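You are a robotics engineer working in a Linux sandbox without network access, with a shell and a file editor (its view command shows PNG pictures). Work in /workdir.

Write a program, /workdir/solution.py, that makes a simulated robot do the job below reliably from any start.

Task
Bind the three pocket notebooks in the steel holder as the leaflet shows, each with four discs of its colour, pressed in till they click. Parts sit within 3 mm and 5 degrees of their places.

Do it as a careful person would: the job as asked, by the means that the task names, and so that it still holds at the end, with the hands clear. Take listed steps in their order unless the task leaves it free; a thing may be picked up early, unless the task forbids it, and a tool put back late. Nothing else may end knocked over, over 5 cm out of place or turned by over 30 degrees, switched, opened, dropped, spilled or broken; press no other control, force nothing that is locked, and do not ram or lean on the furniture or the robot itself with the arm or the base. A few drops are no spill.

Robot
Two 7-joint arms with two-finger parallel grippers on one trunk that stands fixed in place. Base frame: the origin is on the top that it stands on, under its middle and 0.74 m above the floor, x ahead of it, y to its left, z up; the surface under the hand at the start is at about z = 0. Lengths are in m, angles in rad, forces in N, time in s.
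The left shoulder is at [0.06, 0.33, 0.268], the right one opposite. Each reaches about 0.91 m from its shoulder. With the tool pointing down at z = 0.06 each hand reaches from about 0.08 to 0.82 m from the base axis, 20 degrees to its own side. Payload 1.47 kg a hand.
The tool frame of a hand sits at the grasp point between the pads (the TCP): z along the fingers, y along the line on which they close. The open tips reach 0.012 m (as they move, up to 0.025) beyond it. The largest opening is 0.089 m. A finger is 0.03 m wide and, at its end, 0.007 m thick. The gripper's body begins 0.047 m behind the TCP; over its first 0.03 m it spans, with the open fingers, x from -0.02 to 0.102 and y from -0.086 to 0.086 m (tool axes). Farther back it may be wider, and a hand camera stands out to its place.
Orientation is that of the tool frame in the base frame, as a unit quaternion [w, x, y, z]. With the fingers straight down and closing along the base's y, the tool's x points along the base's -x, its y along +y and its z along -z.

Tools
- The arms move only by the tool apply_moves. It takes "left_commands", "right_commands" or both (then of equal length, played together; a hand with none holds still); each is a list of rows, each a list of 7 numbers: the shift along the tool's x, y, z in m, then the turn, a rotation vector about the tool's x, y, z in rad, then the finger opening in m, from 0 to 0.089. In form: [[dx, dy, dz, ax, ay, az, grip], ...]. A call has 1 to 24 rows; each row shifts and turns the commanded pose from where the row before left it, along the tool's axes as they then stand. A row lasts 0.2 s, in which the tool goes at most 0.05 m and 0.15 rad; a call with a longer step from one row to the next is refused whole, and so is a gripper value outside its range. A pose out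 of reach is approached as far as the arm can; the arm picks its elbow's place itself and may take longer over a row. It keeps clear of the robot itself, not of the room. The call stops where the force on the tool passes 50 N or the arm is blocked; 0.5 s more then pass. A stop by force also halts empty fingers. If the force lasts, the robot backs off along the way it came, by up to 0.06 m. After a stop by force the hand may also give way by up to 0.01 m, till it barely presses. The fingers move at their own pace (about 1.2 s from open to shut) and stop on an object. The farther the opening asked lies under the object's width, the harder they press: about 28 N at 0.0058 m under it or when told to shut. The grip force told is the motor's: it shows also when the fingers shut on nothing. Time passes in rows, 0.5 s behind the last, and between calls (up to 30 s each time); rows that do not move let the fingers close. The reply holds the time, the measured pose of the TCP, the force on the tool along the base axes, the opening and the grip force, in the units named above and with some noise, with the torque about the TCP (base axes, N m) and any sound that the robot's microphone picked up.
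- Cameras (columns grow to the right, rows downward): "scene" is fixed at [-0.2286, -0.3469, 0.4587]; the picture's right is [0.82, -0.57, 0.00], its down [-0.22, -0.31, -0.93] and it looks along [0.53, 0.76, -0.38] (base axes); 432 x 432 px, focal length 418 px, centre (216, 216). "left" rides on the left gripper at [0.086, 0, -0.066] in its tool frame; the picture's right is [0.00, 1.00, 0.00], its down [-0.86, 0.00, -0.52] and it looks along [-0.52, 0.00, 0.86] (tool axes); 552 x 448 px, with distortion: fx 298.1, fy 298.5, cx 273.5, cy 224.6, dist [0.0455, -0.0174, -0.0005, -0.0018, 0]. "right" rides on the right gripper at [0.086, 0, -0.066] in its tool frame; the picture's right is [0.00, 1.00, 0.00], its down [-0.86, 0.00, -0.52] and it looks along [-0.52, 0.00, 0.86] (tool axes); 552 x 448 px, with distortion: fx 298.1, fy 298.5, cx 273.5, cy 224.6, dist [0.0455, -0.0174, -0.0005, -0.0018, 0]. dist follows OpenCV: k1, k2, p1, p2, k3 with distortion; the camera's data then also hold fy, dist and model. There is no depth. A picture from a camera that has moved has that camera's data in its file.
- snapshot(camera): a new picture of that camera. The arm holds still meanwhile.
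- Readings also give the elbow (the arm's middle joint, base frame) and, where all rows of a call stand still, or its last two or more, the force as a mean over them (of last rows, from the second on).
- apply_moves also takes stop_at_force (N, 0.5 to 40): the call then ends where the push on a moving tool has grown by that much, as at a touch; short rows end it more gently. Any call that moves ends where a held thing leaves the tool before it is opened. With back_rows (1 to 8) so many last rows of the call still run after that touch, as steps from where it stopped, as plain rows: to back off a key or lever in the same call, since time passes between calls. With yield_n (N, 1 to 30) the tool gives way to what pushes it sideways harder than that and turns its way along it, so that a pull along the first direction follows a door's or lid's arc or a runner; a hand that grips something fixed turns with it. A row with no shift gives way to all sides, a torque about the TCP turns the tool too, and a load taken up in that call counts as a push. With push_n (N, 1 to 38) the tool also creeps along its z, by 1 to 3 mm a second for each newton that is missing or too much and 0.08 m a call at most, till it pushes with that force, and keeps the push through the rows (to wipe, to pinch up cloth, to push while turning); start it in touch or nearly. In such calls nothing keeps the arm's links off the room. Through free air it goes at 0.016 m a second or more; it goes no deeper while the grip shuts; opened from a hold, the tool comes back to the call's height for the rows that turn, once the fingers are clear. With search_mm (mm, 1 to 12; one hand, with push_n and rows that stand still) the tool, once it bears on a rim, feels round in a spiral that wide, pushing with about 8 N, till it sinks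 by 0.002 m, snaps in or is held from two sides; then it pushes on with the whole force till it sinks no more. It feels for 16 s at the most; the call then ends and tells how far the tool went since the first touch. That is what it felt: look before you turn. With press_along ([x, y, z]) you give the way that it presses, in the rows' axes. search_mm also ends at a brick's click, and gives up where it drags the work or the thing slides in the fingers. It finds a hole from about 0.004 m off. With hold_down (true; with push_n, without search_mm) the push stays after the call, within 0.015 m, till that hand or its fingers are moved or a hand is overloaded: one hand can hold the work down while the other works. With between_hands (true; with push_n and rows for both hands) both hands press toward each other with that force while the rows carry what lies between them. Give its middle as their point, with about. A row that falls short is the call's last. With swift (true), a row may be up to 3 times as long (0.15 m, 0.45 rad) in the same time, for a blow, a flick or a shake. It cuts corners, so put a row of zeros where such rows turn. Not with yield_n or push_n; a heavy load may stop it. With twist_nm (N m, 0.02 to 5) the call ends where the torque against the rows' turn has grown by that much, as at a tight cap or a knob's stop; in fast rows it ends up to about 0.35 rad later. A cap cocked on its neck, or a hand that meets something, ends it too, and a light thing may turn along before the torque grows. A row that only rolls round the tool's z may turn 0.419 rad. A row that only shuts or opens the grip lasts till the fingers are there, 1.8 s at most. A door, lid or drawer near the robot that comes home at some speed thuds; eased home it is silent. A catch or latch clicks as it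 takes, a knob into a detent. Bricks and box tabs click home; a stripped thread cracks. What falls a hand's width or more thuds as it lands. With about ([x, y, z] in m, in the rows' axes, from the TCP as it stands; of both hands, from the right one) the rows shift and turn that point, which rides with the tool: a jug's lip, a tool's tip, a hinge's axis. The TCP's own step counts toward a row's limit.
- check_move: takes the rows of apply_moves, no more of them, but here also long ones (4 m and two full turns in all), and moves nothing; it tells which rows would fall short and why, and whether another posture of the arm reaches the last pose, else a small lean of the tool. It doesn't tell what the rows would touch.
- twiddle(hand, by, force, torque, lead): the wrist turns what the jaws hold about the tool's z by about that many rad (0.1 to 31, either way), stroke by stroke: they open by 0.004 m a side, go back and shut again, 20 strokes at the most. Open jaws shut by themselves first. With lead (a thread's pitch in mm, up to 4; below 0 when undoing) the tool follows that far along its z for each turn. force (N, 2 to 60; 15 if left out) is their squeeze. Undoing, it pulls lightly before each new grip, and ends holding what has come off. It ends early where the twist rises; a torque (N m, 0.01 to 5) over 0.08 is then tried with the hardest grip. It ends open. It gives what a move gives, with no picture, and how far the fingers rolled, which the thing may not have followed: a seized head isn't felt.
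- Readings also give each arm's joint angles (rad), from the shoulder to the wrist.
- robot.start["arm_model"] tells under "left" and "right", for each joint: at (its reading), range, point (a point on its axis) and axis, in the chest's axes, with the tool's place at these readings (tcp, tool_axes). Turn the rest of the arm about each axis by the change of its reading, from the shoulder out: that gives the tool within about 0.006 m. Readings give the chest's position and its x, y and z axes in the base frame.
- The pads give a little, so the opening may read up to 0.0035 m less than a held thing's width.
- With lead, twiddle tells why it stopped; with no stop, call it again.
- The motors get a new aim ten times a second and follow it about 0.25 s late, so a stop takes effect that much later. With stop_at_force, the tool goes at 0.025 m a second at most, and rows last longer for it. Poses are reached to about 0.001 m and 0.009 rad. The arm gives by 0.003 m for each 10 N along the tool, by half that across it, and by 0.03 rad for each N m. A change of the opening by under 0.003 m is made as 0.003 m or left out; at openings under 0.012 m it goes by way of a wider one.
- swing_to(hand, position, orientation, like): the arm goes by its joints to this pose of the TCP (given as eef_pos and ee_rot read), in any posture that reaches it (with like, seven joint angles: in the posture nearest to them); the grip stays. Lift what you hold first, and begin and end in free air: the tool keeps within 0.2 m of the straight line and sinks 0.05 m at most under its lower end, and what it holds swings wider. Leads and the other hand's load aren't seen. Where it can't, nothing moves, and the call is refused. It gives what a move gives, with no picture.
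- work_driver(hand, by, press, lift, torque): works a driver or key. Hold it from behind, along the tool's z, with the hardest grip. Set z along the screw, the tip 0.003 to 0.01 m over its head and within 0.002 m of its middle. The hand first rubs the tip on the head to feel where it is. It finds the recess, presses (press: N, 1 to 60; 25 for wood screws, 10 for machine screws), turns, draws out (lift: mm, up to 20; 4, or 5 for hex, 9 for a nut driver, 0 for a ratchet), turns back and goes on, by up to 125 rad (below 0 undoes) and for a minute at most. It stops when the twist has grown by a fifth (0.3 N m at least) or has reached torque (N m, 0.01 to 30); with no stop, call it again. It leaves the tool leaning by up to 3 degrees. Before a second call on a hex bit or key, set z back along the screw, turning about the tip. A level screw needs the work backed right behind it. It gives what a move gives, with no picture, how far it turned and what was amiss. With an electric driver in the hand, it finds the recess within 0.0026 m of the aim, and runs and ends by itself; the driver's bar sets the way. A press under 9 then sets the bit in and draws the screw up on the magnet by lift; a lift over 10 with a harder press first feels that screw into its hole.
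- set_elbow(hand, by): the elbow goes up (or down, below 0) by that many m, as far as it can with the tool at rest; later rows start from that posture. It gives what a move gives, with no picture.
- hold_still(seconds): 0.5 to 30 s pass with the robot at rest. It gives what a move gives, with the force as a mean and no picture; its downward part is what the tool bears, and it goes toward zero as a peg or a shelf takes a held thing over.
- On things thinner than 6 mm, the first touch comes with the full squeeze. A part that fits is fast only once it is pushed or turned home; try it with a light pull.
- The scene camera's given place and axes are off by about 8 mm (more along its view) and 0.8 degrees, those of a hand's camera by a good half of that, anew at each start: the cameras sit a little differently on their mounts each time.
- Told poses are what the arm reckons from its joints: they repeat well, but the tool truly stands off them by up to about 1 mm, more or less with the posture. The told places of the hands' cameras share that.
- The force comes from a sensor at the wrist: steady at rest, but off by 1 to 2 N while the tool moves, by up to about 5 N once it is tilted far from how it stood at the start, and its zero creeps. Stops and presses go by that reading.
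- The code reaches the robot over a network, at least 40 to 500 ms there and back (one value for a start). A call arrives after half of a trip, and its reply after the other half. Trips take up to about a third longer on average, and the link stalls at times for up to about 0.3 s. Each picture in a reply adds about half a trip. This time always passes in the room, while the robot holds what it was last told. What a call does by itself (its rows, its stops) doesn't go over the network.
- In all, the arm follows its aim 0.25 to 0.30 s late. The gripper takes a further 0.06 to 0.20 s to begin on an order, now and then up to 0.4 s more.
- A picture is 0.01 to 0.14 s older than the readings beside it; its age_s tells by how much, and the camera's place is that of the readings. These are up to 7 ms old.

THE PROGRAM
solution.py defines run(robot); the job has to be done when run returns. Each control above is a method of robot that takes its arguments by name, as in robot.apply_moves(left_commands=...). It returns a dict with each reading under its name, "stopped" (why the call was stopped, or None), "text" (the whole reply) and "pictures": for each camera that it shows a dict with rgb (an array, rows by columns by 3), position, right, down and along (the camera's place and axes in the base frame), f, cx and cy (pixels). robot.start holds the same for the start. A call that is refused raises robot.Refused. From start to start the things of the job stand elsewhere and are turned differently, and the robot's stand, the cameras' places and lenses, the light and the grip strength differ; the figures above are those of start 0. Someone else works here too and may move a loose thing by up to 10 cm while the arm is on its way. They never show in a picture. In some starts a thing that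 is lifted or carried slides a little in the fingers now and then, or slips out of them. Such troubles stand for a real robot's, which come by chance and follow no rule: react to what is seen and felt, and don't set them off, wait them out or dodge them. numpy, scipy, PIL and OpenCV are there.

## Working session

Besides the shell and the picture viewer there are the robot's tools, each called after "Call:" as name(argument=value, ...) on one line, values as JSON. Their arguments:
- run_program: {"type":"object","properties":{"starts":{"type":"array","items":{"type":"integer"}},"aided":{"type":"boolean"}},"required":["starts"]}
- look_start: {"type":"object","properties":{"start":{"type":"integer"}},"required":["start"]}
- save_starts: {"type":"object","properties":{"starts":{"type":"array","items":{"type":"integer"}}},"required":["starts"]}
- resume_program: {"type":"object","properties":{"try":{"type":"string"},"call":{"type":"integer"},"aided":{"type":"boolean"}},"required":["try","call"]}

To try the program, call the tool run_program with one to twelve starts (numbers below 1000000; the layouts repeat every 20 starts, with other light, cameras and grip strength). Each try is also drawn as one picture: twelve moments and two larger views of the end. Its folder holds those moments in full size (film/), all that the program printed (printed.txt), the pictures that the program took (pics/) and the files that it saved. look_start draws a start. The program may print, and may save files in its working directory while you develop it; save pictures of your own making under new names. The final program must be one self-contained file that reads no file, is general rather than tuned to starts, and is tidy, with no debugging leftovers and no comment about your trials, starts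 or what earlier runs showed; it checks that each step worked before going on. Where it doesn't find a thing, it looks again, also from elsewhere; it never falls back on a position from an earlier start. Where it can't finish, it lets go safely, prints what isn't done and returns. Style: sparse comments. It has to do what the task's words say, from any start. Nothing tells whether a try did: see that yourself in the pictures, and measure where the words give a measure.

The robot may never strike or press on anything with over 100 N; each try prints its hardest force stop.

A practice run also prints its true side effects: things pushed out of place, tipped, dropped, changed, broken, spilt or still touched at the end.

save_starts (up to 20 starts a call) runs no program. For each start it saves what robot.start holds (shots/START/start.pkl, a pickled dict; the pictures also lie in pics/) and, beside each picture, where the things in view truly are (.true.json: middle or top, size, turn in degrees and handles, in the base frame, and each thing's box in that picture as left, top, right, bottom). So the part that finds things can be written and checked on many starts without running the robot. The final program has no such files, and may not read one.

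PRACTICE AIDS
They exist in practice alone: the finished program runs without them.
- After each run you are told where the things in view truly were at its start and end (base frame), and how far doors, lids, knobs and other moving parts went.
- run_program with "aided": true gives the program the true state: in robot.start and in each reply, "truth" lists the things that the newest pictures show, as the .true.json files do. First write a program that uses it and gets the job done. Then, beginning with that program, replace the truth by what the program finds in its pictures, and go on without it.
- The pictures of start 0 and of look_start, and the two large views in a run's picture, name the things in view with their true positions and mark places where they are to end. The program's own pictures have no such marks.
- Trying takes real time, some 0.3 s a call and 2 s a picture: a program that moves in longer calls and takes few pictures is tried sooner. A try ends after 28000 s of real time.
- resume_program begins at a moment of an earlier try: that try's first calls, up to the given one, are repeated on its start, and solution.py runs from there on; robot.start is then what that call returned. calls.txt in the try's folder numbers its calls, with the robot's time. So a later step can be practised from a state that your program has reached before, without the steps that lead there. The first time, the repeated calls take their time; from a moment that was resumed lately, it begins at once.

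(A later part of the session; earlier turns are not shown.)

Call:
run_program(starts=[20,23,24,26,30,31,32,37,39,40,41,42], aided=true)

```text
start 20: the program ran to its end; ended at 492 s after 360 calls; force stops 0; side effects: none; picture: runs/027_start20/film.png
truly, at the start (base frame, m): pocket notebook middle [0.219, 0.567, 0.049], turned -68.0 degrees; pocket notebook middle [0.279, 0.591, 0.049], turned -68.0 degrees; binding disc middle [0.174, 0.129, 0.026], turned -64.0 degrees; binding disc middle [0.224, 0.026, 0.026], turned -64.0 degrees; binding disc middle [0.263, 0.087, 0.026], turned -64.0 degrees; binding disc middle [0.302, 0.148, 0.026], turned -64.0 degrees; binding disc middle [0.207, 0.06, 0.026], turned -64.0 degrees; binding disc middle [0.23, 0.156, 0.026], turned -64.0 degrees; binding disc middle [0.279, 0.053, 0.026], turned -64.0 degrees; binding disc middle [0.286, 0.182, 0.026], turned -64.0 degrees; binding disc middle [0.191, 0.095, 0.026], turned -64.0 degrees; binding disc middle [0.247, 0.121, 0.026], turned -64.0 degrees; binding disc middle [0.319, 0.114, 0.026], turned -64.0 degrees; binding disc middle [0.335, 0.08, 0.026], turned -64.0 degrees; thumb nut middle [0.307, -0.06, 0.017], turned 90.0 degrees; disc rack middle [0.254, 0.104, 0.01], turned -64.0 degrees
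truly, at the end (base frame, m): pocket notebook middle [0.172, 0.324, 0.045], turned -90.0 degrees; pocket notebook middle [0.237, 0.324, 0.045], turned -90.0 degrees; pocket notebook middle [0.302, 0.324, 0.045], turned -90.0 degrees; binding disc middle [0.172, 0.363, 0.088], turned -90.0 degrees; binding disc middle [0.172, 0.312, 0.088], turned -90.0 degrees; binding disc middle [0.172, 0.286, 0.088], turned -90.0 degrees; binding disc middle [0.172, 0.337, 0.088], turned 90.0 degrees; binding disc middle [0.237, 0.312, 0.088], turned -90.0 degrees; binding disc middle [0.236, 0.337, 0.088], turned -90.0 degrees; binding disc middle [0.237, 0.286, 0.088], turned -90.0 degrees; binding disc middle [0.236, 0.362, 0.088], turned 91.0 degrees; binding disc middle [0.302, 0.337, 0.088], turned -90.0 degrees; binding disc middle [0.302, 0.286, 0.088], turned -90.0 degrees; binding disc middle [0.302, 0.312, 0.088], turned -90.0 degrees; binding disc middle [0.302, 0.363, 0.088], turned -90.0 degrees; short punch pin middle [0.302, -0.307, 0.03], turned -90.0 degrees
setback: the notebooks need a second look
all three notebooks are bound

start 23: the program ran to its end; ended at 517 s after 358 calls; force stops 0; side effects: none; picture: runs/027_start23/film.png
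truly, at the start (base frame, m): pocket notebook middle [0.333, 0.293, 0.049], turned -81.0 degrees; pocket notebook middle [0.397, 0.303, 0.049], turned -81.0 degrees; pocket notebook middle [0.269, 0.282, 0.049], turned -81.0 degrees; binding disc middle [0.189, -0.045, 0.026], turned -128.0 degrees; binding disc middle [0.119, -0.136, 0.026], turned -128.0 degrees; binding disc middle [0.191, -0.143, 0.026], turned -128.0 degrees; binding disc middle [0.264, -0.151, 0.026], turned -128.0 degrees; binding disc middle [0.142, -0.105, 0.026], turned -128.0 degrees; binding disc middle [0.238, -0.083, 0.026], turned -128.0 degrees; binding disc middle [0.168, -0.173, 0.026], turned -128.0 degrees; binding disc middle [0.287, -0.121, 0.026], turned -128.0 degrees; binding disc middle [0.165, -0.075, 0.026], turned -128.0 degrees; binding disc middle [0.215, -0.113, 0.026], turned -128.0 degrees; binding disc middle [0.241, -0.181, 0.026], turned -128.0 degrees; binding disc middle [0.217, -0.211, 0.026], turned -128.0 degrees; thumb nut middle [0.357, -0.31, 0.017], turned 90.0 degrees
truly, at the end (base frame, m): pocket notebook middle [0.222, 0.075, 0.045], turned -90.0 degrees; pocket notebook middle [0.287, 0.074, 0.045], turned -90.0 degrees; pocket notebook middle [0.352, 0.074, 0.045], turned -90.0 degrees; binding disc middle [0.222, 0.036, 0.088], turned -90.0 degrees; binding disc middle [0.222, 0.113, 0.088], turned -90.0 degrees; binding disc middle [0.222, 0.062, 0.088], turned -90.0 degrees; binding disc middle [0.222, 0.087, 0.088], turned -90.0 degrees; binding disc middle [0.287, 0.036, 0.088], turned -90.0 degrees; binding disc middle [0.287, 0.062, 0.088], turned -90.0 degrees; binding disc middle [0.287, 0.113, 0.088], turned -90.0 degrees; binding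 disc middle [0.287, 0.087, 0.088], turned -90.0 degrees; binding disc middle [0.352, 0.036, 0.088], turned 90.0 degrees; binding disc middle [0.352, 0.062, 0.088], turned -90.0 degrees; binding disc middle [0.352, 0.087, 0.088], turned -90.0 degrees; binding disc middle [0.352, 0.113, 0.088], turned -90.0 degrees; short punch pin middle [0.352, -0.449, 0.03], turned -90.0 degrees
all three notebooks are bound

start 24: the program ran to its end; ended at 474 s after 356 calls; force stops 0; side effects: none; picture: runs/027_start24/film.png
truly, at the start (base frame, m): pocket notebook middle [0.306, 0.195, 0.049], turned -83.0 degrees; pocket notebook middle [0.371, 0.203, 0.049], turned -83.0 degrees; pocket notebook middle [0.242, 0.188, 0.049], turned -83.0 degrees; binding disc middle [0.151, -0.181, 0.026], turned -74.0 degrees; binding disc middle [0.182, -0.291, 0.026], turned -74.0 degrees; binding disc middle [0.231, -0.237, 0.026], turned -74.0 degrees; binding disc middle [0.28, -0.184, 0.026], turned -74.0 degrees; binding disc middle [0.171, -0.254, 0.026], turned -74.0 degrees; binding disc middle [0.21, -0.164, 0.026], turned -74.0 degrees; binding disc middle [0.241, -0.274, 0.026], turned -74.0 degrees; binding disc middle [0.27, -0.147, 0.026], turned -74.0 degrees; binding disc middle [0.161, -0.218, 0.026], turned -74.0 degrees; binding disc middle [0.221, -0.201, 0.026], turned -74.0 degrees; binding disc middle [0.291, -0.221, 0.026], turned -74.0 degrees; binding disc middle [0.301, -0.257, 0.026], turned -74.0 degrees; leaflet middle [0.543, -0.15, 0.133], turned -79.0 degrees
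truly, at the end (base frame, m): pocket notebook middle [0.222, -0.026, 0.045], turned -90.0 degrees; pocket notebook middle [0.287, -0.026, 0.045], turned -90.0 degrees; pocket notebook middle [0.352, -0.025, 0.045], turned -90.0 degrees; binding disc middle [0.222, -0.013, 0.088], turned -90.0 degrees; binding disc middle [0.222, 0.013, 0.088], turned -90.0 degrees; binding disc middle [0.222, -0.038, 0.088], turned -90.0 degrees; binding disc middle [0.222, -0.064, 0.088], turned -90.0 degrees; binding disc middle [0.287, 0.013, 0.088], turned -90.0 degrees; binding disc middle [0.287, -0.038, 0.088], turned -90.0 degrees; binding disc middle [0.287, -0.013, 0.088], turned -90.0 degrees; binding disc middle [0.287, -0.064, 0.088], turned -90.0 degrees; binding disc middle [0.352, 0.013, 0.088], turned -90.0 degrees; binding disc middle [0.352, -0.012, 0.088], turned -90.0 degrees; binding disc middle [0.352, -0.063, 0.088], turned 90.0 degrees; binding disc middle [0.352, -0.038, 0.088], turned 90.0 degrees; short punch pin middle [0.352, -0.549, 0.03], turned -90.0 degrees
all three notebooks are bound

start 26: the program ran to its end; ended at 575 s after 387 calls; force stops 0; side effects: none; picture: runs/027_start26/film.png
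truly, at the start (base frame, m): pocket notebook middle [0.322, 0.265, 0.049], turned -84.0 degrees; pocket notebook middle [0.387, 0.272, 0.049], turned -84.0 degrees; pocket notebook middle [0.258, 0.259, 0.049], turned -84.0 degrees; binding disc middle [0.183, -0.226, 0.026], turned -59.0 degrees; binding disc middle [0.216, -0.161, 0.026], turned -59.0 degrees; binding disc middle [0.249, -0.096, 0.026], turned -59.0 degrees; binding disc middle [0.163, -0.193, 0.026], turned -59.0 degrees; binding disc middle [0.177, -0.096, 0.026], turned -59.0 degrees; binding disc middle [0.236, -0.194, 0.026], turned -59.0 degrees; binding disc middle [0.143, -0.161, 0.026], turned -59.0 degrees; binding disc middle [0.196, -0.129, 0.026], turned -59.0 degrees; binding disc middle [0.269, -0.129, 0.026], turned -59.0 degrees; binding disc middle [0.289, -0.161, 0.026], turned -59.0 degrees; thumb nut middle [0.357, -0.31, 0.017], turned 90.0 degrees; urethane buffer middle [0.297, -0.31, 0.02], turned -90.0 degrees; thumb nut middle [0.357, -0.37, 0.017], turned 90.0 degrees
truly, at the end (base frame, m): pocket notebook middle [0.222, 0.074, 0.045], turned -90.0 degrees; pocket notebook middle [0.287, 0.074, 0.045], turned -90.0 degrees; pocket notebook middle [0.352, 0.074, 0.045], turned -90.0 degrees; binding disc middle [0.222, 0.087, 0.088], turned -90.0 degrees; binding disc middle [0.222, 0.112, 0.088], turned -90.0 degrees; binding disc middle [0.222, 0.062, 0.088], turned -90.0 degrees; binding disc middle [0.222, 0.036, 0.088], turned -90.0 degrees; binding disc middle [0.287, 0.113, 0.088], turned -90.0 degrees; binding disc middle [0.287, 0.087, 0.088], turned -90.0 degrees; binding disc middle [0.287, 0.062, 0.088], turned -90.0 degrees; binding disc middle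 [0.287, 0.036, 0.088], turned -90.0 degrees; binding disc middle [0.352, 0.113, 0.088], turned 90.0 degrees; binding disc middle [0.352, 0.087, 0.088], turned -90.0 degrees; binding disc middle [0.352, 0.036, 0.088], turned -90.0 degrees; binding disc middle [0.352, 0.062, 0.088], turned -90.0 degrees; short punch pin middle [0.352, -0.449, 0.03], turned -90.0 degrees
setback: the right hand lost its part
all three notebooks are bound

start 30: the program ran to its end; ended at 451 s after 347 calls; force stops 0; side effects: none; picture: runs/027_start30/film.png
truly, at the start (base frame, m): pocket notebook middle [0.365, 0.471, 0.049], turned -65.0 degrees; pocket notebook middle [0.424, 0.498, 0.049], turned -65.0 degrees; pocket notebook middle [0.306, 0.444, 0.049], turned -65.0 degrees; binding disc middle [0.25, 0.069, 0.026], turned -64.0 degrees; binding disc middle [0.3, -0.034, 0.026], turned -64.0 degrees; binding disc middle [0.339, 0.028, 0.026], turned -64.0 degrees; binding disc middle [0.379, 0.089, 0.026], turned -64.0 degrees; binding disc middle [0.283, 0.001, 0.026], turned -64.0 degrees; binding disc middle [0.306, 0.096, 0.026], turned -64.0 degrees; binding disc middle [0.356, -0.007, 0.026], turned -64.0 degrees; binding disc middle [0.362, 0.123, 0.026], turned -64.0 degrees; binding disc middle [0.267, 0.035, 0.026], turned -64.0 degrees; binding disc middle [0.323, 0.062, 0.026], turned -64.0 degrees; binding disc middle [0.395, 0.055, 0.026], turned -64.0 degrees; binding disc middle [0.412, 0.02, 0.026], turned -64.0 degrees; disc rack middle [0.33, 0.044, 0.01], turned -64.0 degrees
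truly, at the end (base frame, m): pocket notebook middle [0.272, 0.274, 0.045], turned -90.0 degrees; pocket notebook middle [0.337, 0.274, 0.045], turned -90.0 degrees; pocket notebook middle [0.402, 0.274, 0.045], turned -90.0 degrees; binding disc middle [0.272, 0.313, 0.088], turned -90.0 degrees; binding disc middle [0.272, 0.287, 0.088], turned 90.0 degrees; binding disc middle [0.272, 0.262, 0.088], turned -90.0 degrees; binding disc middle [0.272, 0.236, 0.088], turned -90.0 degrees; binding disc middle [0.337, 0.313, 0.088], turned -90.0 degrees; binding disc middle [0.337, 0.287, 0.088], turned -90.0 degrees; binding disc middle [0.337, 0.262, 0.088], turned -89.0 degrees; binding disc middle [0.337, 0.236, 0.088], turned -89.0 degrees; binding disc middle [0.402, 0.287, 0.088], turned -90.0 degrees; binding disc middle [0.402, 0.236, 0.088], turned -90.0 degrees; binding disc middle [0.402, 0.262, 0.088], turned -90.0 degrees; binding disc middle [0.402, 0.313, 0.088], turned -90.0 degrees; short punch pin middle [0.402, -0.357, 0.03], turned -90.0 degrees
all three notebooks are bound

start 31: the program ran to its end; ended at 477 s after 366 calls; force stops 0; side effects: none; picture: runs/027_start31/film.png
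truly, at the start (base frame, m): pocket notebook middle [0.32, 0.543, 0.049], turned -120.0 degrees; pocket notebook middle [0.376, 0.51, 0.049], turned -120.0 degrees; pocket notebook middle [0.264, 0.576, 0.049], turned -120.0 degrees; binding disc middle [0.288, 0.019, 0.026], turned -55.0 degrees; binding disc middle [0.316, 0.086, 0.026], turned -55.0 degrees; binding disc middle [0.345, 0.152, 0.026], turned -55.0 degrees; binding disc middle [0.266, 0.05, 0.026], turned -55.0 degrees; binding disc middle [0.273, 0.148, 0.026], turned -55.0 degrees; binding disc middle [0.338, 0.054, 0.026], turned -55.0 degrees; binding disc middle [0.324, 0.183, 0.026], turned -55.0 degrees; binding disc middle [0.244, 0.081, 0.026], turned -55.0 degrees; binding disc middle [0.295, 0.117, 0.026], turned -55.0 degrees; binding disc middle [0.367, 0.121, 0.026], turned -55.0 degrees; binding disc middle [0.389, 0.09, 0.026], turned -55.0 degrees; notebook rack middle [0.32, 0.543, 0.013], turned -120.0 degrees; leaflet middle [0.569, 0.362, 0.133], turned -97.0 degrees
truly, at the end (base frame, m): pocket notebook middle [0.272, 0.325, 0.045], turned -90.0 degrees; pocket notebook middle [0.337, 0.324, 0.045], turned -90.0 degrees; pocket notebook middle [0.402, 0.325, 0.045], turned -90.0 degrees; binding disc middle [0.272, 0.363, 0.088], turned 90.0 degrees; binding disc middle [0.272, 0.337, 0.088], turned -90.0 degrees; binding disc middle [0.272, 0.312, 0.088], turned 91.0 degrees; binding disc middle [0.272, 0.287, 0.088], turned -90.0 degrees; binding disc middle [0.337, 0.337, 0.088], turned -90.0 degrees; binding disc middle [0.337, 0.362, 0.088], turned -90.0 degrees; binding disc middle [0.337, 0.312, 0.088], turned -90.0 degrees; binding disc middle [0.337, 0.286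, 0.088], turned -90.0 degrees; binding disc middle [0.402, 0.363, 0.088], turned 90.0 degrees; binding disc middle [0.402, 0.312, 0.088], turned -90.0 degrees; binding disc middle [0.402, 0.287, 0.088], turned -89.0 degrees; binding disc middle [0.402, 0.337, 0.088], turned -90.0 degrees; short punch pin middle [0.402, -0.307, 0.03], turned -90.0 degrees
slid yellow [ 0.6  0.3 -6.2] 0.01
no click -0.0005 [ 0.0012 -0.0002] [('bind', [0.275, 0.311, 0.087], 90.0, 7)]
all three notebooks are bound

start 32: the program ran to its end; ended at 736 s after 420 calls; force stops 0; side effects: none; picture: runs/027_start32/film.png
truly, at the start (base frame, m): pocket notebook middle [0.216, 0.457, 0.049], turned -81.0 degrees; pocket notebook middle [0.28, 0.467, 0.049], turned -81.0 degrees; pocket notebook middle [0.152, 0.447, 0.049], turned -81.0 degrees; binding disc middle [0.125, 0.006, 0.026], turned -85.0 degrees; binding disc middle [0.184, 0.049, 0.026], turned -85.0 degrees; binding disc middle [0.242, 0.093, 0.026], turned -85.0 degrees; binding disc middle [0.122, 0.044, 0.026], turned -85.0 degrees; binding disc middle [0.177, 0.125, 0.026], turned -85.0 degrees; binding disc middle [0.187, 0.012, 0.026], turned -85.0 degrees; binding disc middle [0.239, 0.131, 0.026], turned -85.0 degrees; binding disc middle [0.18, 0.087, 0.026], turned -85.0 degrees; binding disc middle [0.246, 0.055, 0.026], turned -85.0 degrees; binding disc middle [0.249, 0.017, 0.026], turned -85.0 degrees; leaflet middle [0.566, 0.352, 0.133], turned -94.0 degrees; thumb nut middle [0.357, -0.11, 0.017], turned 90.0 degrees; urethane buffer middle [0.297, -0.11, 0.02], turned -90.0 degrees
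truly, at the end (base frame, m): pocket notebook middle [0.222, 0.274, 0.045], turned -90.0 degrees; pocket notebook middle [0.287, 0.274, 0.045], turned -90.0 degrees; pocket notebook middle [0.352, 0.275, 0.045], turned -90.0 degrees; binding disc middle [0.222, 0.312, 0.088], turned -90.0 degrees; binding disc middle [0.222, 0.287, 0.088], turned -90.0 degrees; binding disc middle [0.222, 0.262, 0.088], turned -90.0 degrees; binding disc middle [0.222, 0.236, 0.088], turned -90.0 degrees; binding disc middle [0.287, 0.287, 0.088], turned -90.0 degrees; binding disc middle [0.287, 0.313, 0.088], turned -89.0 degrees; binding disc middle [0.287, 0.262, 0.088], turned -90.0 degrees; binding disc middle [0.287, 0.236, 0.088], turned -90.0 degrees; binding disc middle [0.352, 0.288, 0.088], turned -90.0 degrees; binding disc middle [0.352, 0.262, 0.088], turned -90.0 degrees; binding disc middle [0.352, 0.237, 0.088], turned -90.0 degrees; binding disc middle [0.352, 0.313, 0.088], turned -90.0 degrees; short punch pin middle [0.352, -0.357, 0.03], turned -90.0 degrees
setback: the left hand lost its part
setback: the left hand lost its part
stray blue [0.2567 0.0411 0.0228] tilt 1 share 1.00 [('bind', [0.256, 0.041, 0.022], -80.0, 90)]
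ways 0 72 72 [('right', np.float64(0.15))] #382
all three notebooks are bound

start 37: the program ran to its end; ended at 487 s after 358 calls; force stops 0; side effects: none; picture: runs/027_start37/film.png
truly, at the start (base frame, m): pocket notebook middle [0.165, 0.132, 0.049], turned -63.0 degrees; pocket notebook middle [0.223, 0.161, 0.049], turned -63.0 degrees; pocket notebook middle [0.107, 0.102, 0.049], turned -63.0 degrees; binding disc middle [0.162, -0.226, 0.026], turned -78.0 degrees; binding disc middle [0.186, -0.337, 0.026], turned -78.0 degrees; binding disc middle [0.239, -0.287, 0.026], turned -78.0 degrees; binding disc middle [0.291, -0.237, 0.026], turned -78.0 degrees; binding disc middle [0.178, -0.3, 0.026], turned -78.0 degrees; binding disc middle [0.222, -0.213, 0.026], turned -78.0 degrees; binding disc middle [0.247, -0.324, 0.026], turned -78.0 degrees; binding disc middle [0.283, -0.2, 0.026], turned -78.0 degrees; binding disc middle [0.17, -0.263, 0.026], turned -78.0 degrees; binding disc middle [0.23, -0.25, 0.026], turned -78.0 degrees; binding disc middle [0.299, -0.274, 0.026], turned -78.0 degrees; binding disc middle [0.307, -0.311, 0.026], turned -78.0 degrees; leaflet middle [0.532, 0.039, 0.133], turned -94.0 degrees
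truly, at the end (base frame, m): pocket notebook middle [0.222, -0.025, 0.045], turned -90.0 degrees; pocket notebook middle [0.287, -0.024, 0.045], turned -90.0 degrees; pocket notebook middle [0.352, -0.024, 0.045], turned -90.0 degrees; binding disc middle [0.222, -0.012, 0.088], turned -90.0 degrees; binding disc middle [0.222, 0.013, 0.088], turned -90.0 degrees; binding disc middle [0.222, -0.037, 0.088], turned -90.0 degrees; binding disc middle [0.222, -0.063, 0.088], turned -90.0 degrees; binding disc middle [0.287, 0.014, 0.088], turned -90.0 degrees; binding disc middle [0.287, -0.037, 0.088], turned -90.0 degrees; binding disc middle [0.287, -0.011, 0.088], turned -90.0 degrees; binding disc middle [0.287, -0.062, 0.088], turned -90.0 degrees; binding disc middle [0.352, 0.014, 0.088], turned 90.0 degrees; binding disc middle [0.352, -0.011, 0.088], turned -90.0 degrees; binding disc middle [0.352, -0.062, 0.088], turned 90.0 degrees; binding disc middle [0.352, -0.037, 0.088], turned 90.0 degrees; short punch pin middle [0.352, -0.549, 0.03], turned -90.0 degrees
slid yellow [ 0.1 -0.8 -3.6] 0.0
all three notebooks are bound

start 39: the program ran to its end; ended at 490 s after 356 calls; force stops 0; side effects: none; picture: runs/027_start39/film.png
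truly, at the start (base frame, m): pocket notebook middle [0.19, 0.482, 0.049], turned -64.0 degrees; pocket notebook middle [0.248, 0.511, 0.049], turned -64.0 degrees; pocket notebook middle [0.131, 0.453, 0.049], turned -64.0 degrees; binding disc middle [0.19, 0.178, 0.026], turned -104.0 degrees; binding disc middle [0.162, 0.068, 0.026], turned -104.0 degrees; binding disc middle [0.232, 0.089, 0.026], turned -104.0 degrees; binding disc middle [0.301, 0.111, 0.026], turned -104.0 degrees; binding disc middle [0.172, 0.105, 0.026], turned -104.0 degrees; binding disc middle [0.251, 0.163, 0.026], turned -104.0 degrees; binding disc middle [0.222, 0.053, 0.026], turned -104.0 degrees; binding disc middle [0.311, 0.148, 0.026], turned -104.0 degrees; binding disc middle [0.181, 0.142, 0.026], turned -104.0 degrees; binding disc middle [0.241, 0.126, 0.026], turned -104.0 degrees; binding disc middle [0.292, 0.074, 0.026], turned -104.0 degrees; binding disc middle [0.282, 0.037, 0.026], turned -104.0 degrees; thumb nut middle [0.357, -0.06, 0.017], turned 90.0 degrees
truly, at the end (base frame, m): pocket notebook middle [0.222, 0.325, 0.045], turned -90.0 degrees; pocket notebook middle [0.286, 0.325, 0.045], turned -90.0 degrees; pocket notebook middle [0.352, 0.325, 0.045], turned -90.0 degrees; binding disc middle [0.222, 0.363, 0.088], turned -90.0 degrees; binding disc middle [0.222, 0.338, 0.088], turned -90.0 degrees; binding disc middle [0.222, 0.313, 0.088], turned -90.0 degrees; binding disc middle [0.222, 0.287, 0.088], turned -90.0 degrees; binding disc middle [0.286, 0.363, 0.088], turned -90.0 degrees; binding disc middle [0.286, 0.337, 0.088], turned -90.0 degrees; binding disc middle [0.286, 0.312, 0.088], turned -90.0 degrees; binding disc middle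 [0.286, 0.287, 0.088], turned -90.0 degrees; binding disc middle [0.352, 0.363, 0.088], turned 90.0 degrees; binding disc middle [0.352, 0.338, 0.088], turned 90.0 degrees; binding disc middle [0.352, 0.287, 0.088], turned -90.0 degrees; binding disc middle [0.352, 0.312, 0.088], turned -90.0 degrees; short punch pin middle [0.352, -0.307, 0.03], turned -90.0 degrees
setback: the notebooks need a second look
all three notebooks are bound

start 40: the program ran to its end; ended at 590 s after 440 calls; force stops 0; side effects: none; picture: runs/027_start40/film.png
truly, at the start (base frame, m): pocket notebook middle [0.279, 0.591, 0.049], turned -68.0 degrees; binding disc middle [0.174, 0.129, 0.026], turned -64.0 degrees; binding disc middle [0.224, 0.026, 0.026], turned -64.0 degrees; binding disc middle [0.263, 0.087, 0.026], turned -64.0 degrees; binding disc middle [0.303, 0.148, 0.026], turned -64.0 degrees; binding disc middle [0.207, 0.06, 0.026], turned -64.0 degrees; binding disc middle [0.23, 0.156, 0.026], turned -64.0 degrees; binding disc middle [0.28, 0.053, 0.026], turned -64.0 degrees; binding disc middle [0.286, 0.182, 0.026], turned -64.0 degrees; binding disc middle [0.191, 0.094, 0.026], turned -64.0 degrees; binding disc middle [0.247, 0.121, 0.026], turned -64.0 degrees; binding disc middle [0.319, 0.114, 0.026], turned -64.0 degrees; binding disc middle [0.335, 0.08, 0.026], turned -64.0 degrees; leaflet middle [0.518, 0.412, 0.133], turned -89.0 degrees; notebook rack middle [0.219, 0.567, 0.013], turned -68.0 degrees; urethane buffer middle [0.247, -0.06, 0.02], turned -90.0 degrees
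truly, at the end (base frame, m): pocket notebook middle [0.172, 0.325, 0.045], turned -90.0 degrees; pocket notebook middle [0.237, 0.325, 0.045], turned -90.0 degrees; pocket notebook middle [0.302, 0.325, 0.045], turned -90.0 degrees; binding disc middle [0.172, 0.363, 0.088], turned -90.0 degrees; binding disc middle [0.172, 0.312, 0.088], turned -90.0 degrees; binding disc middle [0.172, 0.287, 0.088], turned -90.0 degrees; binding disc middle [0.172, 0.338, 0.088], turned 90.0 degrees; binding disc middle [0.237, 0.313, 0.088], turned -90.0 degrees; binding disc middle [0.237, 0.338, 0.088], turned -89.0 degrees; binding disc middle [0.237, 0.287, 0.088], turned -90.0 degrees; binding disc middle [0.237, 0.364, 0.088], turned 90.0 degrees; binding disc middle [0.302, 0.312, 0.088], turned -90.0 degrees; binding disc middle [0.302, 0.287, 0.088], turned -90.0 degrees; binding disc middle [0.302, 0.338, 0.088], turned -90.0 degrees; binding disc middle [0.302, 0.363, 0.088], turned -90.0 degrees; short punch pin middle [0.302, -0.307, 0.03], turned -90.0 degrees
setback: the notebooks need a second look
stray yellow [0.2076 0.0619 0.0261] tilt 84 share 0.73 [('bind', [0.207, 0.06, 0.026], -64.0, 6)]
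stray yellow [0.2075 0.0619 0.0259] tilt 84 share 0.73 [('bind', [0.207, 0.06, 0.026], -64.0, 6)]
ways 38 0 38 [('left', np.float64(0.56))] #232
stray yellow [0.2276 0.1539 0.0261] tilt 83 share 0.78 [('bind', [0.227, 0.154, 0.026], -64.0, 6)]
ways 40 0 40 [('left', np.float64(0.82))] #270
stray yellow [0.2857 0.1809 0.0267] tilt 88 share 0.72 [('bind', [0.285, 0.181, 0.026], -64.0, 4)]
stray yellow [0.2857 0.1807 0.0264] tilt 88 share 0.76 [('bind', [0.285, 0.181, 0.026], -64.0, 4)]
ways 14 0 14 [('left', np.float64(0.34))] #316
all three notebooks are bound

start 41: the program ran to its end; ended at 995 s after 624 calls; force stops 0; side effects: none; picture: runs/027_start41/film.png
truly, at the start (base frame, m): pocket notebook middle [0.335, 0.575, 0.049], turned -62.0 degrees; pocket notebook middle [0.393, 0.606, 0.049], turned -62.0 degrees; pocket notebook middle [0.278, 0.545, 0.049], turned -62.0 degrees; binding disc middle [0.316, 0.223, 0.026], turned -106.0 degrees; binding disc middle [0.286, 0.113, 0.026], turned -106.0 degrees; binding disc middle [0.356, 0.133, 0.026], turned -106.0 degrees; binding disc middle [0.425, 0.153, 0.026], turned -106.0 degrees; binding disc middle [0.296, 0.15, 0.026], turned -106.0 degrees; binding disc middle [0.376, 0.206, 0.026], turned -106.0 degrees; binding disc middle [0.345, 0.096, 0.026], turned -106.0 degrees; binding disc middle [0.436, 0.189, 0.026], turned -106.0 degrees; binding disc middle [0.306, 0.186, 0.026], turned -106.0 degrees; binding disc middle [0.366, 0.17, 0.026], turned -106.0 degrees; binding disc middle [0.415, 0.116, 0.026], turned -106.0 degrees; binding disc middle [0.405, 0.08, 0.026], turned -106.0 degrees; thumb nut middle [0.407, -0.01, 0.017], turned 90.0 degrees
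truly, at the end (base frame, m): pocket notebook middle [0.272, 0.374, 0.045], turned -90.0 degrees; pocket notebook middle [0.337, 0.375, 0.045], turned -90.0 degrees; pocket notebook middle [0.402, 0.376, 0.045], turned -90.0 degrees; binding disc middle [0.272, 0.362, 0.088], turned -90.0 degrees; binding disc middle [0.272, 0.387, 0.088], turned -90.0 degrees; binding disc middle [0.272, 0.336, 0.088], turned -90.0 degrees; binding disc middle [0.272, 0.413, 0.088], turned -90.0 degrees; binding disc middle [0.337, 0.387, 0.088], turned -90.0 degrees; binding disc middle [0.337, 0.337, 0.088], turned -90.0 degrees; binding disc middle [0.337, 0.362, 0.088], turned -90.0 degrees; binding disc middle [0.337, 0.413, 0.088], turned -90.0 degrees; binding disc middle [0.402, 0.338, 0.088], turned -90.0 degrees; binding disc middle [0.479, 0.212, 0.003], turned 58.0 degrees; binding disc middle [0.402, 0.388, 0.088], turned -90.0 degrees; binding disc middle [0.402, 0.363, 0.088], turned -90.0 degrees; short punch pin middle [0.402, -0.257, 0.03], turned -90.0 degrees
setback: the left hand lost its part
stray blue [0.4787 0.2124 0.0021] tilt 3 share 0.94 [('bind', [0.479, 0.212, 0.003], 58.0, 90)]
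ways 0 0 0 [] #384
setback: no hand gets at the fallen blue disc
stray blue [0.4793 0.2122 0.0031] tilt 3 share 0.86 [('bind', [0.479, 0.212, 0.003], 58.0, 90)]
ways 0 0 0 [] #408
setback: no hand gets at the fallen blue disc
stray blue [0.4795 0.2122 0.0035] tilt 2 share 0.79 [('bind', [0.479, 0.212, 0.003], 58.0, 90)]
ways 0 0 0 [] #430
setback: no hand gets at the fallen blue disc
stray blue [0.4796 0.2122 0.004 ] tilt 1 share 0.82 [('bind', [0.479, 0.212, 0.003], 58.0, 90)]
ways 0 0 0 [] #454
setback: no hand gets at the fallen blue disc
stray blue [0.4793 0.2121 0.0038] tilt 2 share 0.90 [('bind', [0.479, 0.212, 0.003], 58.0, 90)]
ways 0 0 0 [] #475
setback: no hand gets at the fallen blue disc
stray blue [0.4795 0.2123 0.0028] tilt 1 share 0.80 [('bind', [0.479, 0.212, 0.003], 58.0, 90)]
ways 0 0 0 [] #498
setback: no hand gets at the fallen blue disc
stray blue [0.4791 0.2125 0.0018] tilt 3 share 0.81 [('bind', [0.479, 0.212, 0.003], 58.0, 90)]
ways 0 0 0 [] #516
setback: no hand gets at the fallen blue disc
stray blue [0.4796 0.2122 0.0033] tilt 2 share 0.99 [('bind', [0.479, 0.212, 0.003], 58.0, 90)]
ways 0 0 0 [] #534
setback: no hand gets at the fallen blue disc
stray blue [0.4791 0.2122 0.0045] tilt 1 share 1.00 [('bind', [0.479, 0.212, 0.003], 58.0, 90)]
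ways 0 0 0 [] #555
setback: no hand gets at the fallen blue disc
stray blue [0.4795 0.2122 0.0036] tilt 2 share 0.87 [('bind', [0.479, 0.212, 0.003], 58.0, 90)]
ways 0 0 0 [] #577
setback: no hand gets at the fallen blue disc
stray blue [0.4795 0.2121 0.0033] tilt 2 share 0.82 [('bind', [0.479, 0.212, 0.003], 58.0, 90)]
ways 0 0 0 [] #597
setback: no hand gets at the fallen blue disc
stray blue [0.4795 0.2123 0.0026] tilt 4 share 0.76 [('bind', [0.479, 0.212, 0.003], 58.0, 90)]
ways 0 0 0 [] #620
setback: no hand gets at the fallen blue disc
not done: blue disc 4

start 42: the program ran to its end; ended at 1093 s after 731 calls; force stops 0; side effects: none; picture: runs/027_start42/film.png
truly, at the start (base frame, m): pocket notebook middle [0.271, 0.533, 0.049], turned -72.0 degrees; pocket notebook middle [0.333, 0.553, 0.049], turned -72.0 degrees; binding disc middle [0.222, 0.055, 0.026], turned -83.0 degrees; binding disc middle [0.279, 0.1, 0.026], turned -83.0 degrees; binding disc middle [0.335, 0.146, 0.026], turned -83.0 degrees; binding disc middle [0.217, 0.092, 0.026], turned -83.0 degrees; binding disc middle [0.269, 0.176, 0.026], turned -83.0 degrees; binding disc middle [0.283, 0.063, 0.026], turned -83.0 degrees; binding disc middle [0.33, 0.183, 0.026], turned -83.0 degrees; binding disc middle [0.212, 0.13, 0.026], turned -83.0 degrees; binding disc middle [0.274, 0.138, 0.026], turned -83.0 degrees; binding disc middle [0.34, 0.108, 0.026], turned -83.0 degrees; binding disc middle [0.345, 0.07, 0.026], turned -83.0 degrees; thumb nut middle [0.407, -0.06, 0.017], turned 90.0 degrees; urethane buffer middle [0.347, -0.06, 0.02], turned -90.0 degrees; thumb nut middle [0.407, -0.12, 0.017], turned 90.0 degrees
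truly, at the end (base frame, m): pocket notebook middle [0.272, 0.325, 0.045], turned -90.0 degrees; pocket notebook middle [0.337, 0.324, 0.045], turned -90.0 degrees; pocket notebook middle [0.402, 0.324, 0.045], turned -90.0 degrees; binding disc middle [0.272, 0.363, 0.088], turned -90.0 degrees; binding disc middle [0.272, 0.337, 0.088], turned -90.0 degrees; binding disc middle [0.272, 0.312, 0.088], turned -90.0 degrees; binding disc middle [0.272, 0.287, 0.088], turned -90.0 degrees; binding disc middle [0.337, 0.362, 0.088], turned -90.0 degrees; binding disc middle [0.337, 0.337, 0.088], turned -90.0 degrees; binding disc middle [0.337, 0.312, 0.088], turned -90.0 degrees; binding disc middle [0.337, 0.286, 0.088], turned -90.0 degrees; binding disc middle [0.212, 0.314, 0.003], turned -36.0 degrees; binding disc middle [0.402, 0.337, 0.088], turned -90.0 degrees; binding disc middle [0.402, 0.286, 0.088], turned -90.0 degrees; binding disc middle [0.402, 0.312, 0.088], turned -90.0 degrees; short punch pin middle [0.402, -0.307, 0.03], turned -90.0 degrees
setback: the left hand lost its part
stray blue [0.1988 0.2212 0.0035] tilt 0 share 1.00 [('bind', [0.198, 0.222, 0.003], 13.0, 90)]
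ways 0 17 17 [('left', np.float64(2.42))] #376
setback: the hands cannot meet
stray blue [0.1999 0.2212 0.0033] tilt 1 share 1.00 [('bind', [0.199, 0.222, 0.003], -38.0, 90)]
ways 0 0 84 [('left', np.float64(2.4))] #433
setback: no arm gets there
stray blue [0.1997 0.2213 0.0033] tilt 1 share 1.00 [('bind', [0.199, 0.222, 0.003], -38.0, 90)]
ways 0 0 84 [('left', np.float64(2.42))] #464
setback: the fingers missed the part
stray blue [0.213  0.3133 0.0037] tilt 3 share 1.00 [('bind', [0.212, 0.314, 0.003], -36.0, 90)]
ways 0 0 0 [] #496
setback: no hand gets at the fallen blue disc
stray blue [0.213  0.3133 0.0035] tilt 3 share 1.00 [('bind', [0.212, 0.314, 0.003], -36.0, 90)]
ways 0 0 0 [] #517
setback: no hand gets at the fallen blue disc
stray blue [0.213  0.3132 0.0032] tilt 2 share 1.00 [('bind', [0.212, 0.314, 0.003], -36.0, 90)]
ways 0 0 0 [] #527
setback: no hand gets at the fallen blue disc
stray blue [0.2129 0.3132 0.0035] tilt 1 share 1.00 [('bind', [0.212, 0.314, 0.003], -36.0, 90)]
ways 0 0 0 [] #545
setback: no hand gets at the fallen blue disc
stray blue [0.2128 0.3134 0.0031] tilt 2 share 1.00 [('bind', [0.212, 0.314, 0.003], -36.0, 90)]
ways 0 0 0 [] #566
setback: no hand gets at the fallen blue disc
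stray blue [0.213  0.3133 0.0033] tilt 2 share 1.00 [('bind', [0.212, 0.314, 0.003], -36.0, 90)]
ways 0 0 0 [] #587
setback: no hand gets at the fallen blue disc
stray blue [0.213  0.3134 0.0037] tilt 3 share 0.99 [('bind', [0.212, 0.314, 0.003], -36.0, 90)]
ways 0 0 0 [] #707
setback: no hand gets at the fallen blue disc
stray blue [0.2128 0.3134 0.0039] tilt 3 share 1.00 [('bind', [0.212, 0.314, 0.003], -36.0, 90)]
ways 0 0 0 [] #728
setback: no hand gets at the fallen blue disc
not done: blue disc 4
```

```bash
cd /workdir/runs; for s in 26 32 41 42; do echo == $s; grep -n -B6 -A2 'lost its part' 027_start$s/trace.txt | cut -c1-230; done
```

```text
== 26
90-  #65 snapshot right
91-    racked [ 0.0002 -0.0004  0.    ] -0.00038786235317886386 [nan] 1.0
92-  #66 apply r t103 13 {'stop_at_force': 4} [0.257, 0.2597, 0.0774] F [0.1, 0.1, -0.2] op 0.0279 0.1  
93-  #67 apply r t105 2  [0.257, 0.2597, 0.0774] F [0.1, 0.1, -0.2] op 0.0109 27.0  
94-  #68 apply r t106 4  [0.2572, 0.2599, 0.0976] F [-0.2, 0.0, -0.8] op 0.0109 27.0  
95-  #69 apply r t108 4  [0.2569, 0.259, 0.1781] F [0.0, 0.0, -0.1] op 0.0 21.0  {'stopped': 'stopped in row 4 (right hand): the held thing left the tool'}
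96:setback: the right hand lost its part
97-   at stand_book ('blue',) #69 [('pock', [0.257, 0.262, 0.056], -85.0, 8)]
98-  #70 apply r t110 2  [0.2572, 0.2589, 0.1782] F [-0.1, 0.3, -0.3] op 0.0279 0.0  
== 32
255-  #197 snapshot left
256-    seat [0.0006 0.0004 0.    ] 0.9069495 [0.1873 0.012  0.026 ] [('bind', [0.187, 0.012, 0.026], -85.0, 6)]
257-  #198 apply l t341 1  [0.1874, 0.0114, 0.0713] F [0.0, -0.7, 0.7] op 0.018 0.1  
258-  #199 apply l t343 6 {'stop_at_force': 4} [0.1874, 0.012, 0.0515] F [-0.1, -0.4, 0.6] op 0.018 0.1  
259-  #200 apply l t345 2  [0.1874, 0.012, 0.0516] F [-0.1, -0.3, 0.6] op 0.0048 26.2  
260-  #201 apply l t347 4  [0.1876, 0.0121, 0.0637] F [0.0, -0.3, 0.1] op 0.0 8.2  
261:setback: the left hand lost its part
262-   at fit_disc ('yellow', 1) #201 []
263-  #202 apply l t349 2  [0.1876, 0.0121, 0.0635] F [0.2, -0.3, 0.3] op 0.018 0.0  
--
363-    seat [ 0.0019 -0.0009  0.    ] 0.90829927 [0.2489 0.0171 0.026 ] [('bind', [0.249, 0.017, 0.026], -85.0, 6)]
364-  #281 apply l t480 1  [0.2488, 0.0175, 0.0716] F [-0.5, -0.3, 0.6] op 0.018 0.0  
365-  #282 apply l t482 5 {'stop_at_force': 4} [0.2491, 0.0174, 0.0514] F [-0.2, -0.1, -0.1] op 0.018 0.2  
366-  #283 apply l t484 2  [0.2491, 0.0174, 0.0516] F [-0.1, -0.2, 0.0] op 0.0048 26.0  
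367-  #284 apply l t486 4  [0.2491, 0.0175, 0.0637] F [-0.3, -0.4, 0.0] op 0.0048 26.1  
368-  #285 apply l t488 4  [0.2489, 0.0174, 0.1581] F [0.2, -0.5, 0.0] op 0.0 22.5  {'stopped': 'stopped in row 4 (left hand): the held thing left the tool'}
369:setback: the left hand lost its part
370-   at fit_disc ('blue', 0) #285 [('bind', [0.256, 0.04, 0.022], -17.0, 90)]
371-  #286 apply l t490 2  [0.2489, 0.0173, 0.1581] F [0.1, -0.7, 0.2] op 0.018 0.1  
== 41
353-  #274 apply l t406 1  [0.3671, 0.1707, 0.0718] F [0.5, -0.3, 0.4] op 0.0179 0.0  
354-  #275 apply l t408 6 {'stop_at_force': 4} [0.3663, 0.1713, 0.0519] F [0.3, 0.2, 0.1] op 0.0179 0.1  
355-  #276 apply l t410 2  [0.3663, 0.1713, 0.052] F [0.4, 0.3, 0.1] op 0.0053 26.3  
356-  #277 apply l t412 4  [0.3665, 0.1708, 0.0641] F [-0.1, -0.1, 0.2] op 0.0053 26.1  
357-  #278 apply l t414 4  [0.3656, 0.1711, 0.159] F [-0.1, 0.1, -0.4] op 0.0053 26.1  
358-  #279 swing l t415 0  [0.3992, 0.3059, 0.1581] F [0.1, -0.5, -0.4] op 0.0 22.8 q [0.09, -0.44, -0.02, 2.7, -0.0, 0.76, 0.02] dq 0.07 {'stopped': 'stopped (left hand): the held thing left the tool', 'heard': 'thud', 'stopped (
359:setback: the left hand lost its part
360-   at fit_disc ('blue', 0) #279 [('bind', [0.474, 0.21, 0.01], 32.0, 53)]
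361-  #280 apply l t417 2  [0.3992, 0.3046, 0.158] F [0.5, -0.1, -0.2] op 0.0179 0.0  
== 42
442-  #343 apply l t504 1  [0.2134, 0.129, 0.0717] F [0.1, 0.3, 0.1] op 0.018 0.1  
443-  #344 apply l t506 5 {'stop_at_force': 4} [0.213, 0.1295, 0.0515] F [-0.1, -0.1, 0.2] op 0.018 0.1  
444-  #345 apply l t508 2  [0.213, 0.1294, 0.0516] F [-0.2, 0.0, 0.2] op 0.0048 26.0  
445-  #346 apply l t509 4  [0.2137, 0.1288, 0.0639] F [0.0, -0.1, 0.1] op 0.0048 26.4  
446-  #347 apply l t511 4  [0.2128, 0.1289, 0.1574] F [0.0, 0.1, -0.1] op 0.0029 0.8  {'heard': 'thud'}
447-  #348 swing l t512 0  [0.213, 0.1287, 0.1575] F [0.2, 0.0, 0.2] op 0.0 22.6 q [0.86, -0.72, 0.06, 2.86, 0.05, 1.0, 1.01] dq 1.80 {'stopped': 'stopped (left hand): the held thing left the tool', 'stopped (left hand)': 'the hel
448:setback: the left hand lost its part
449-   at fit_disc ('blue', 3) #348 [('bind', [0.198, 0.222, 0.003], 13.0, 90)]
450-  #349 apply l t514 2  [0.213, 0.1287, 0.1574] F [0.1, 0.0, 0.1] op 0.018 0.1  
```

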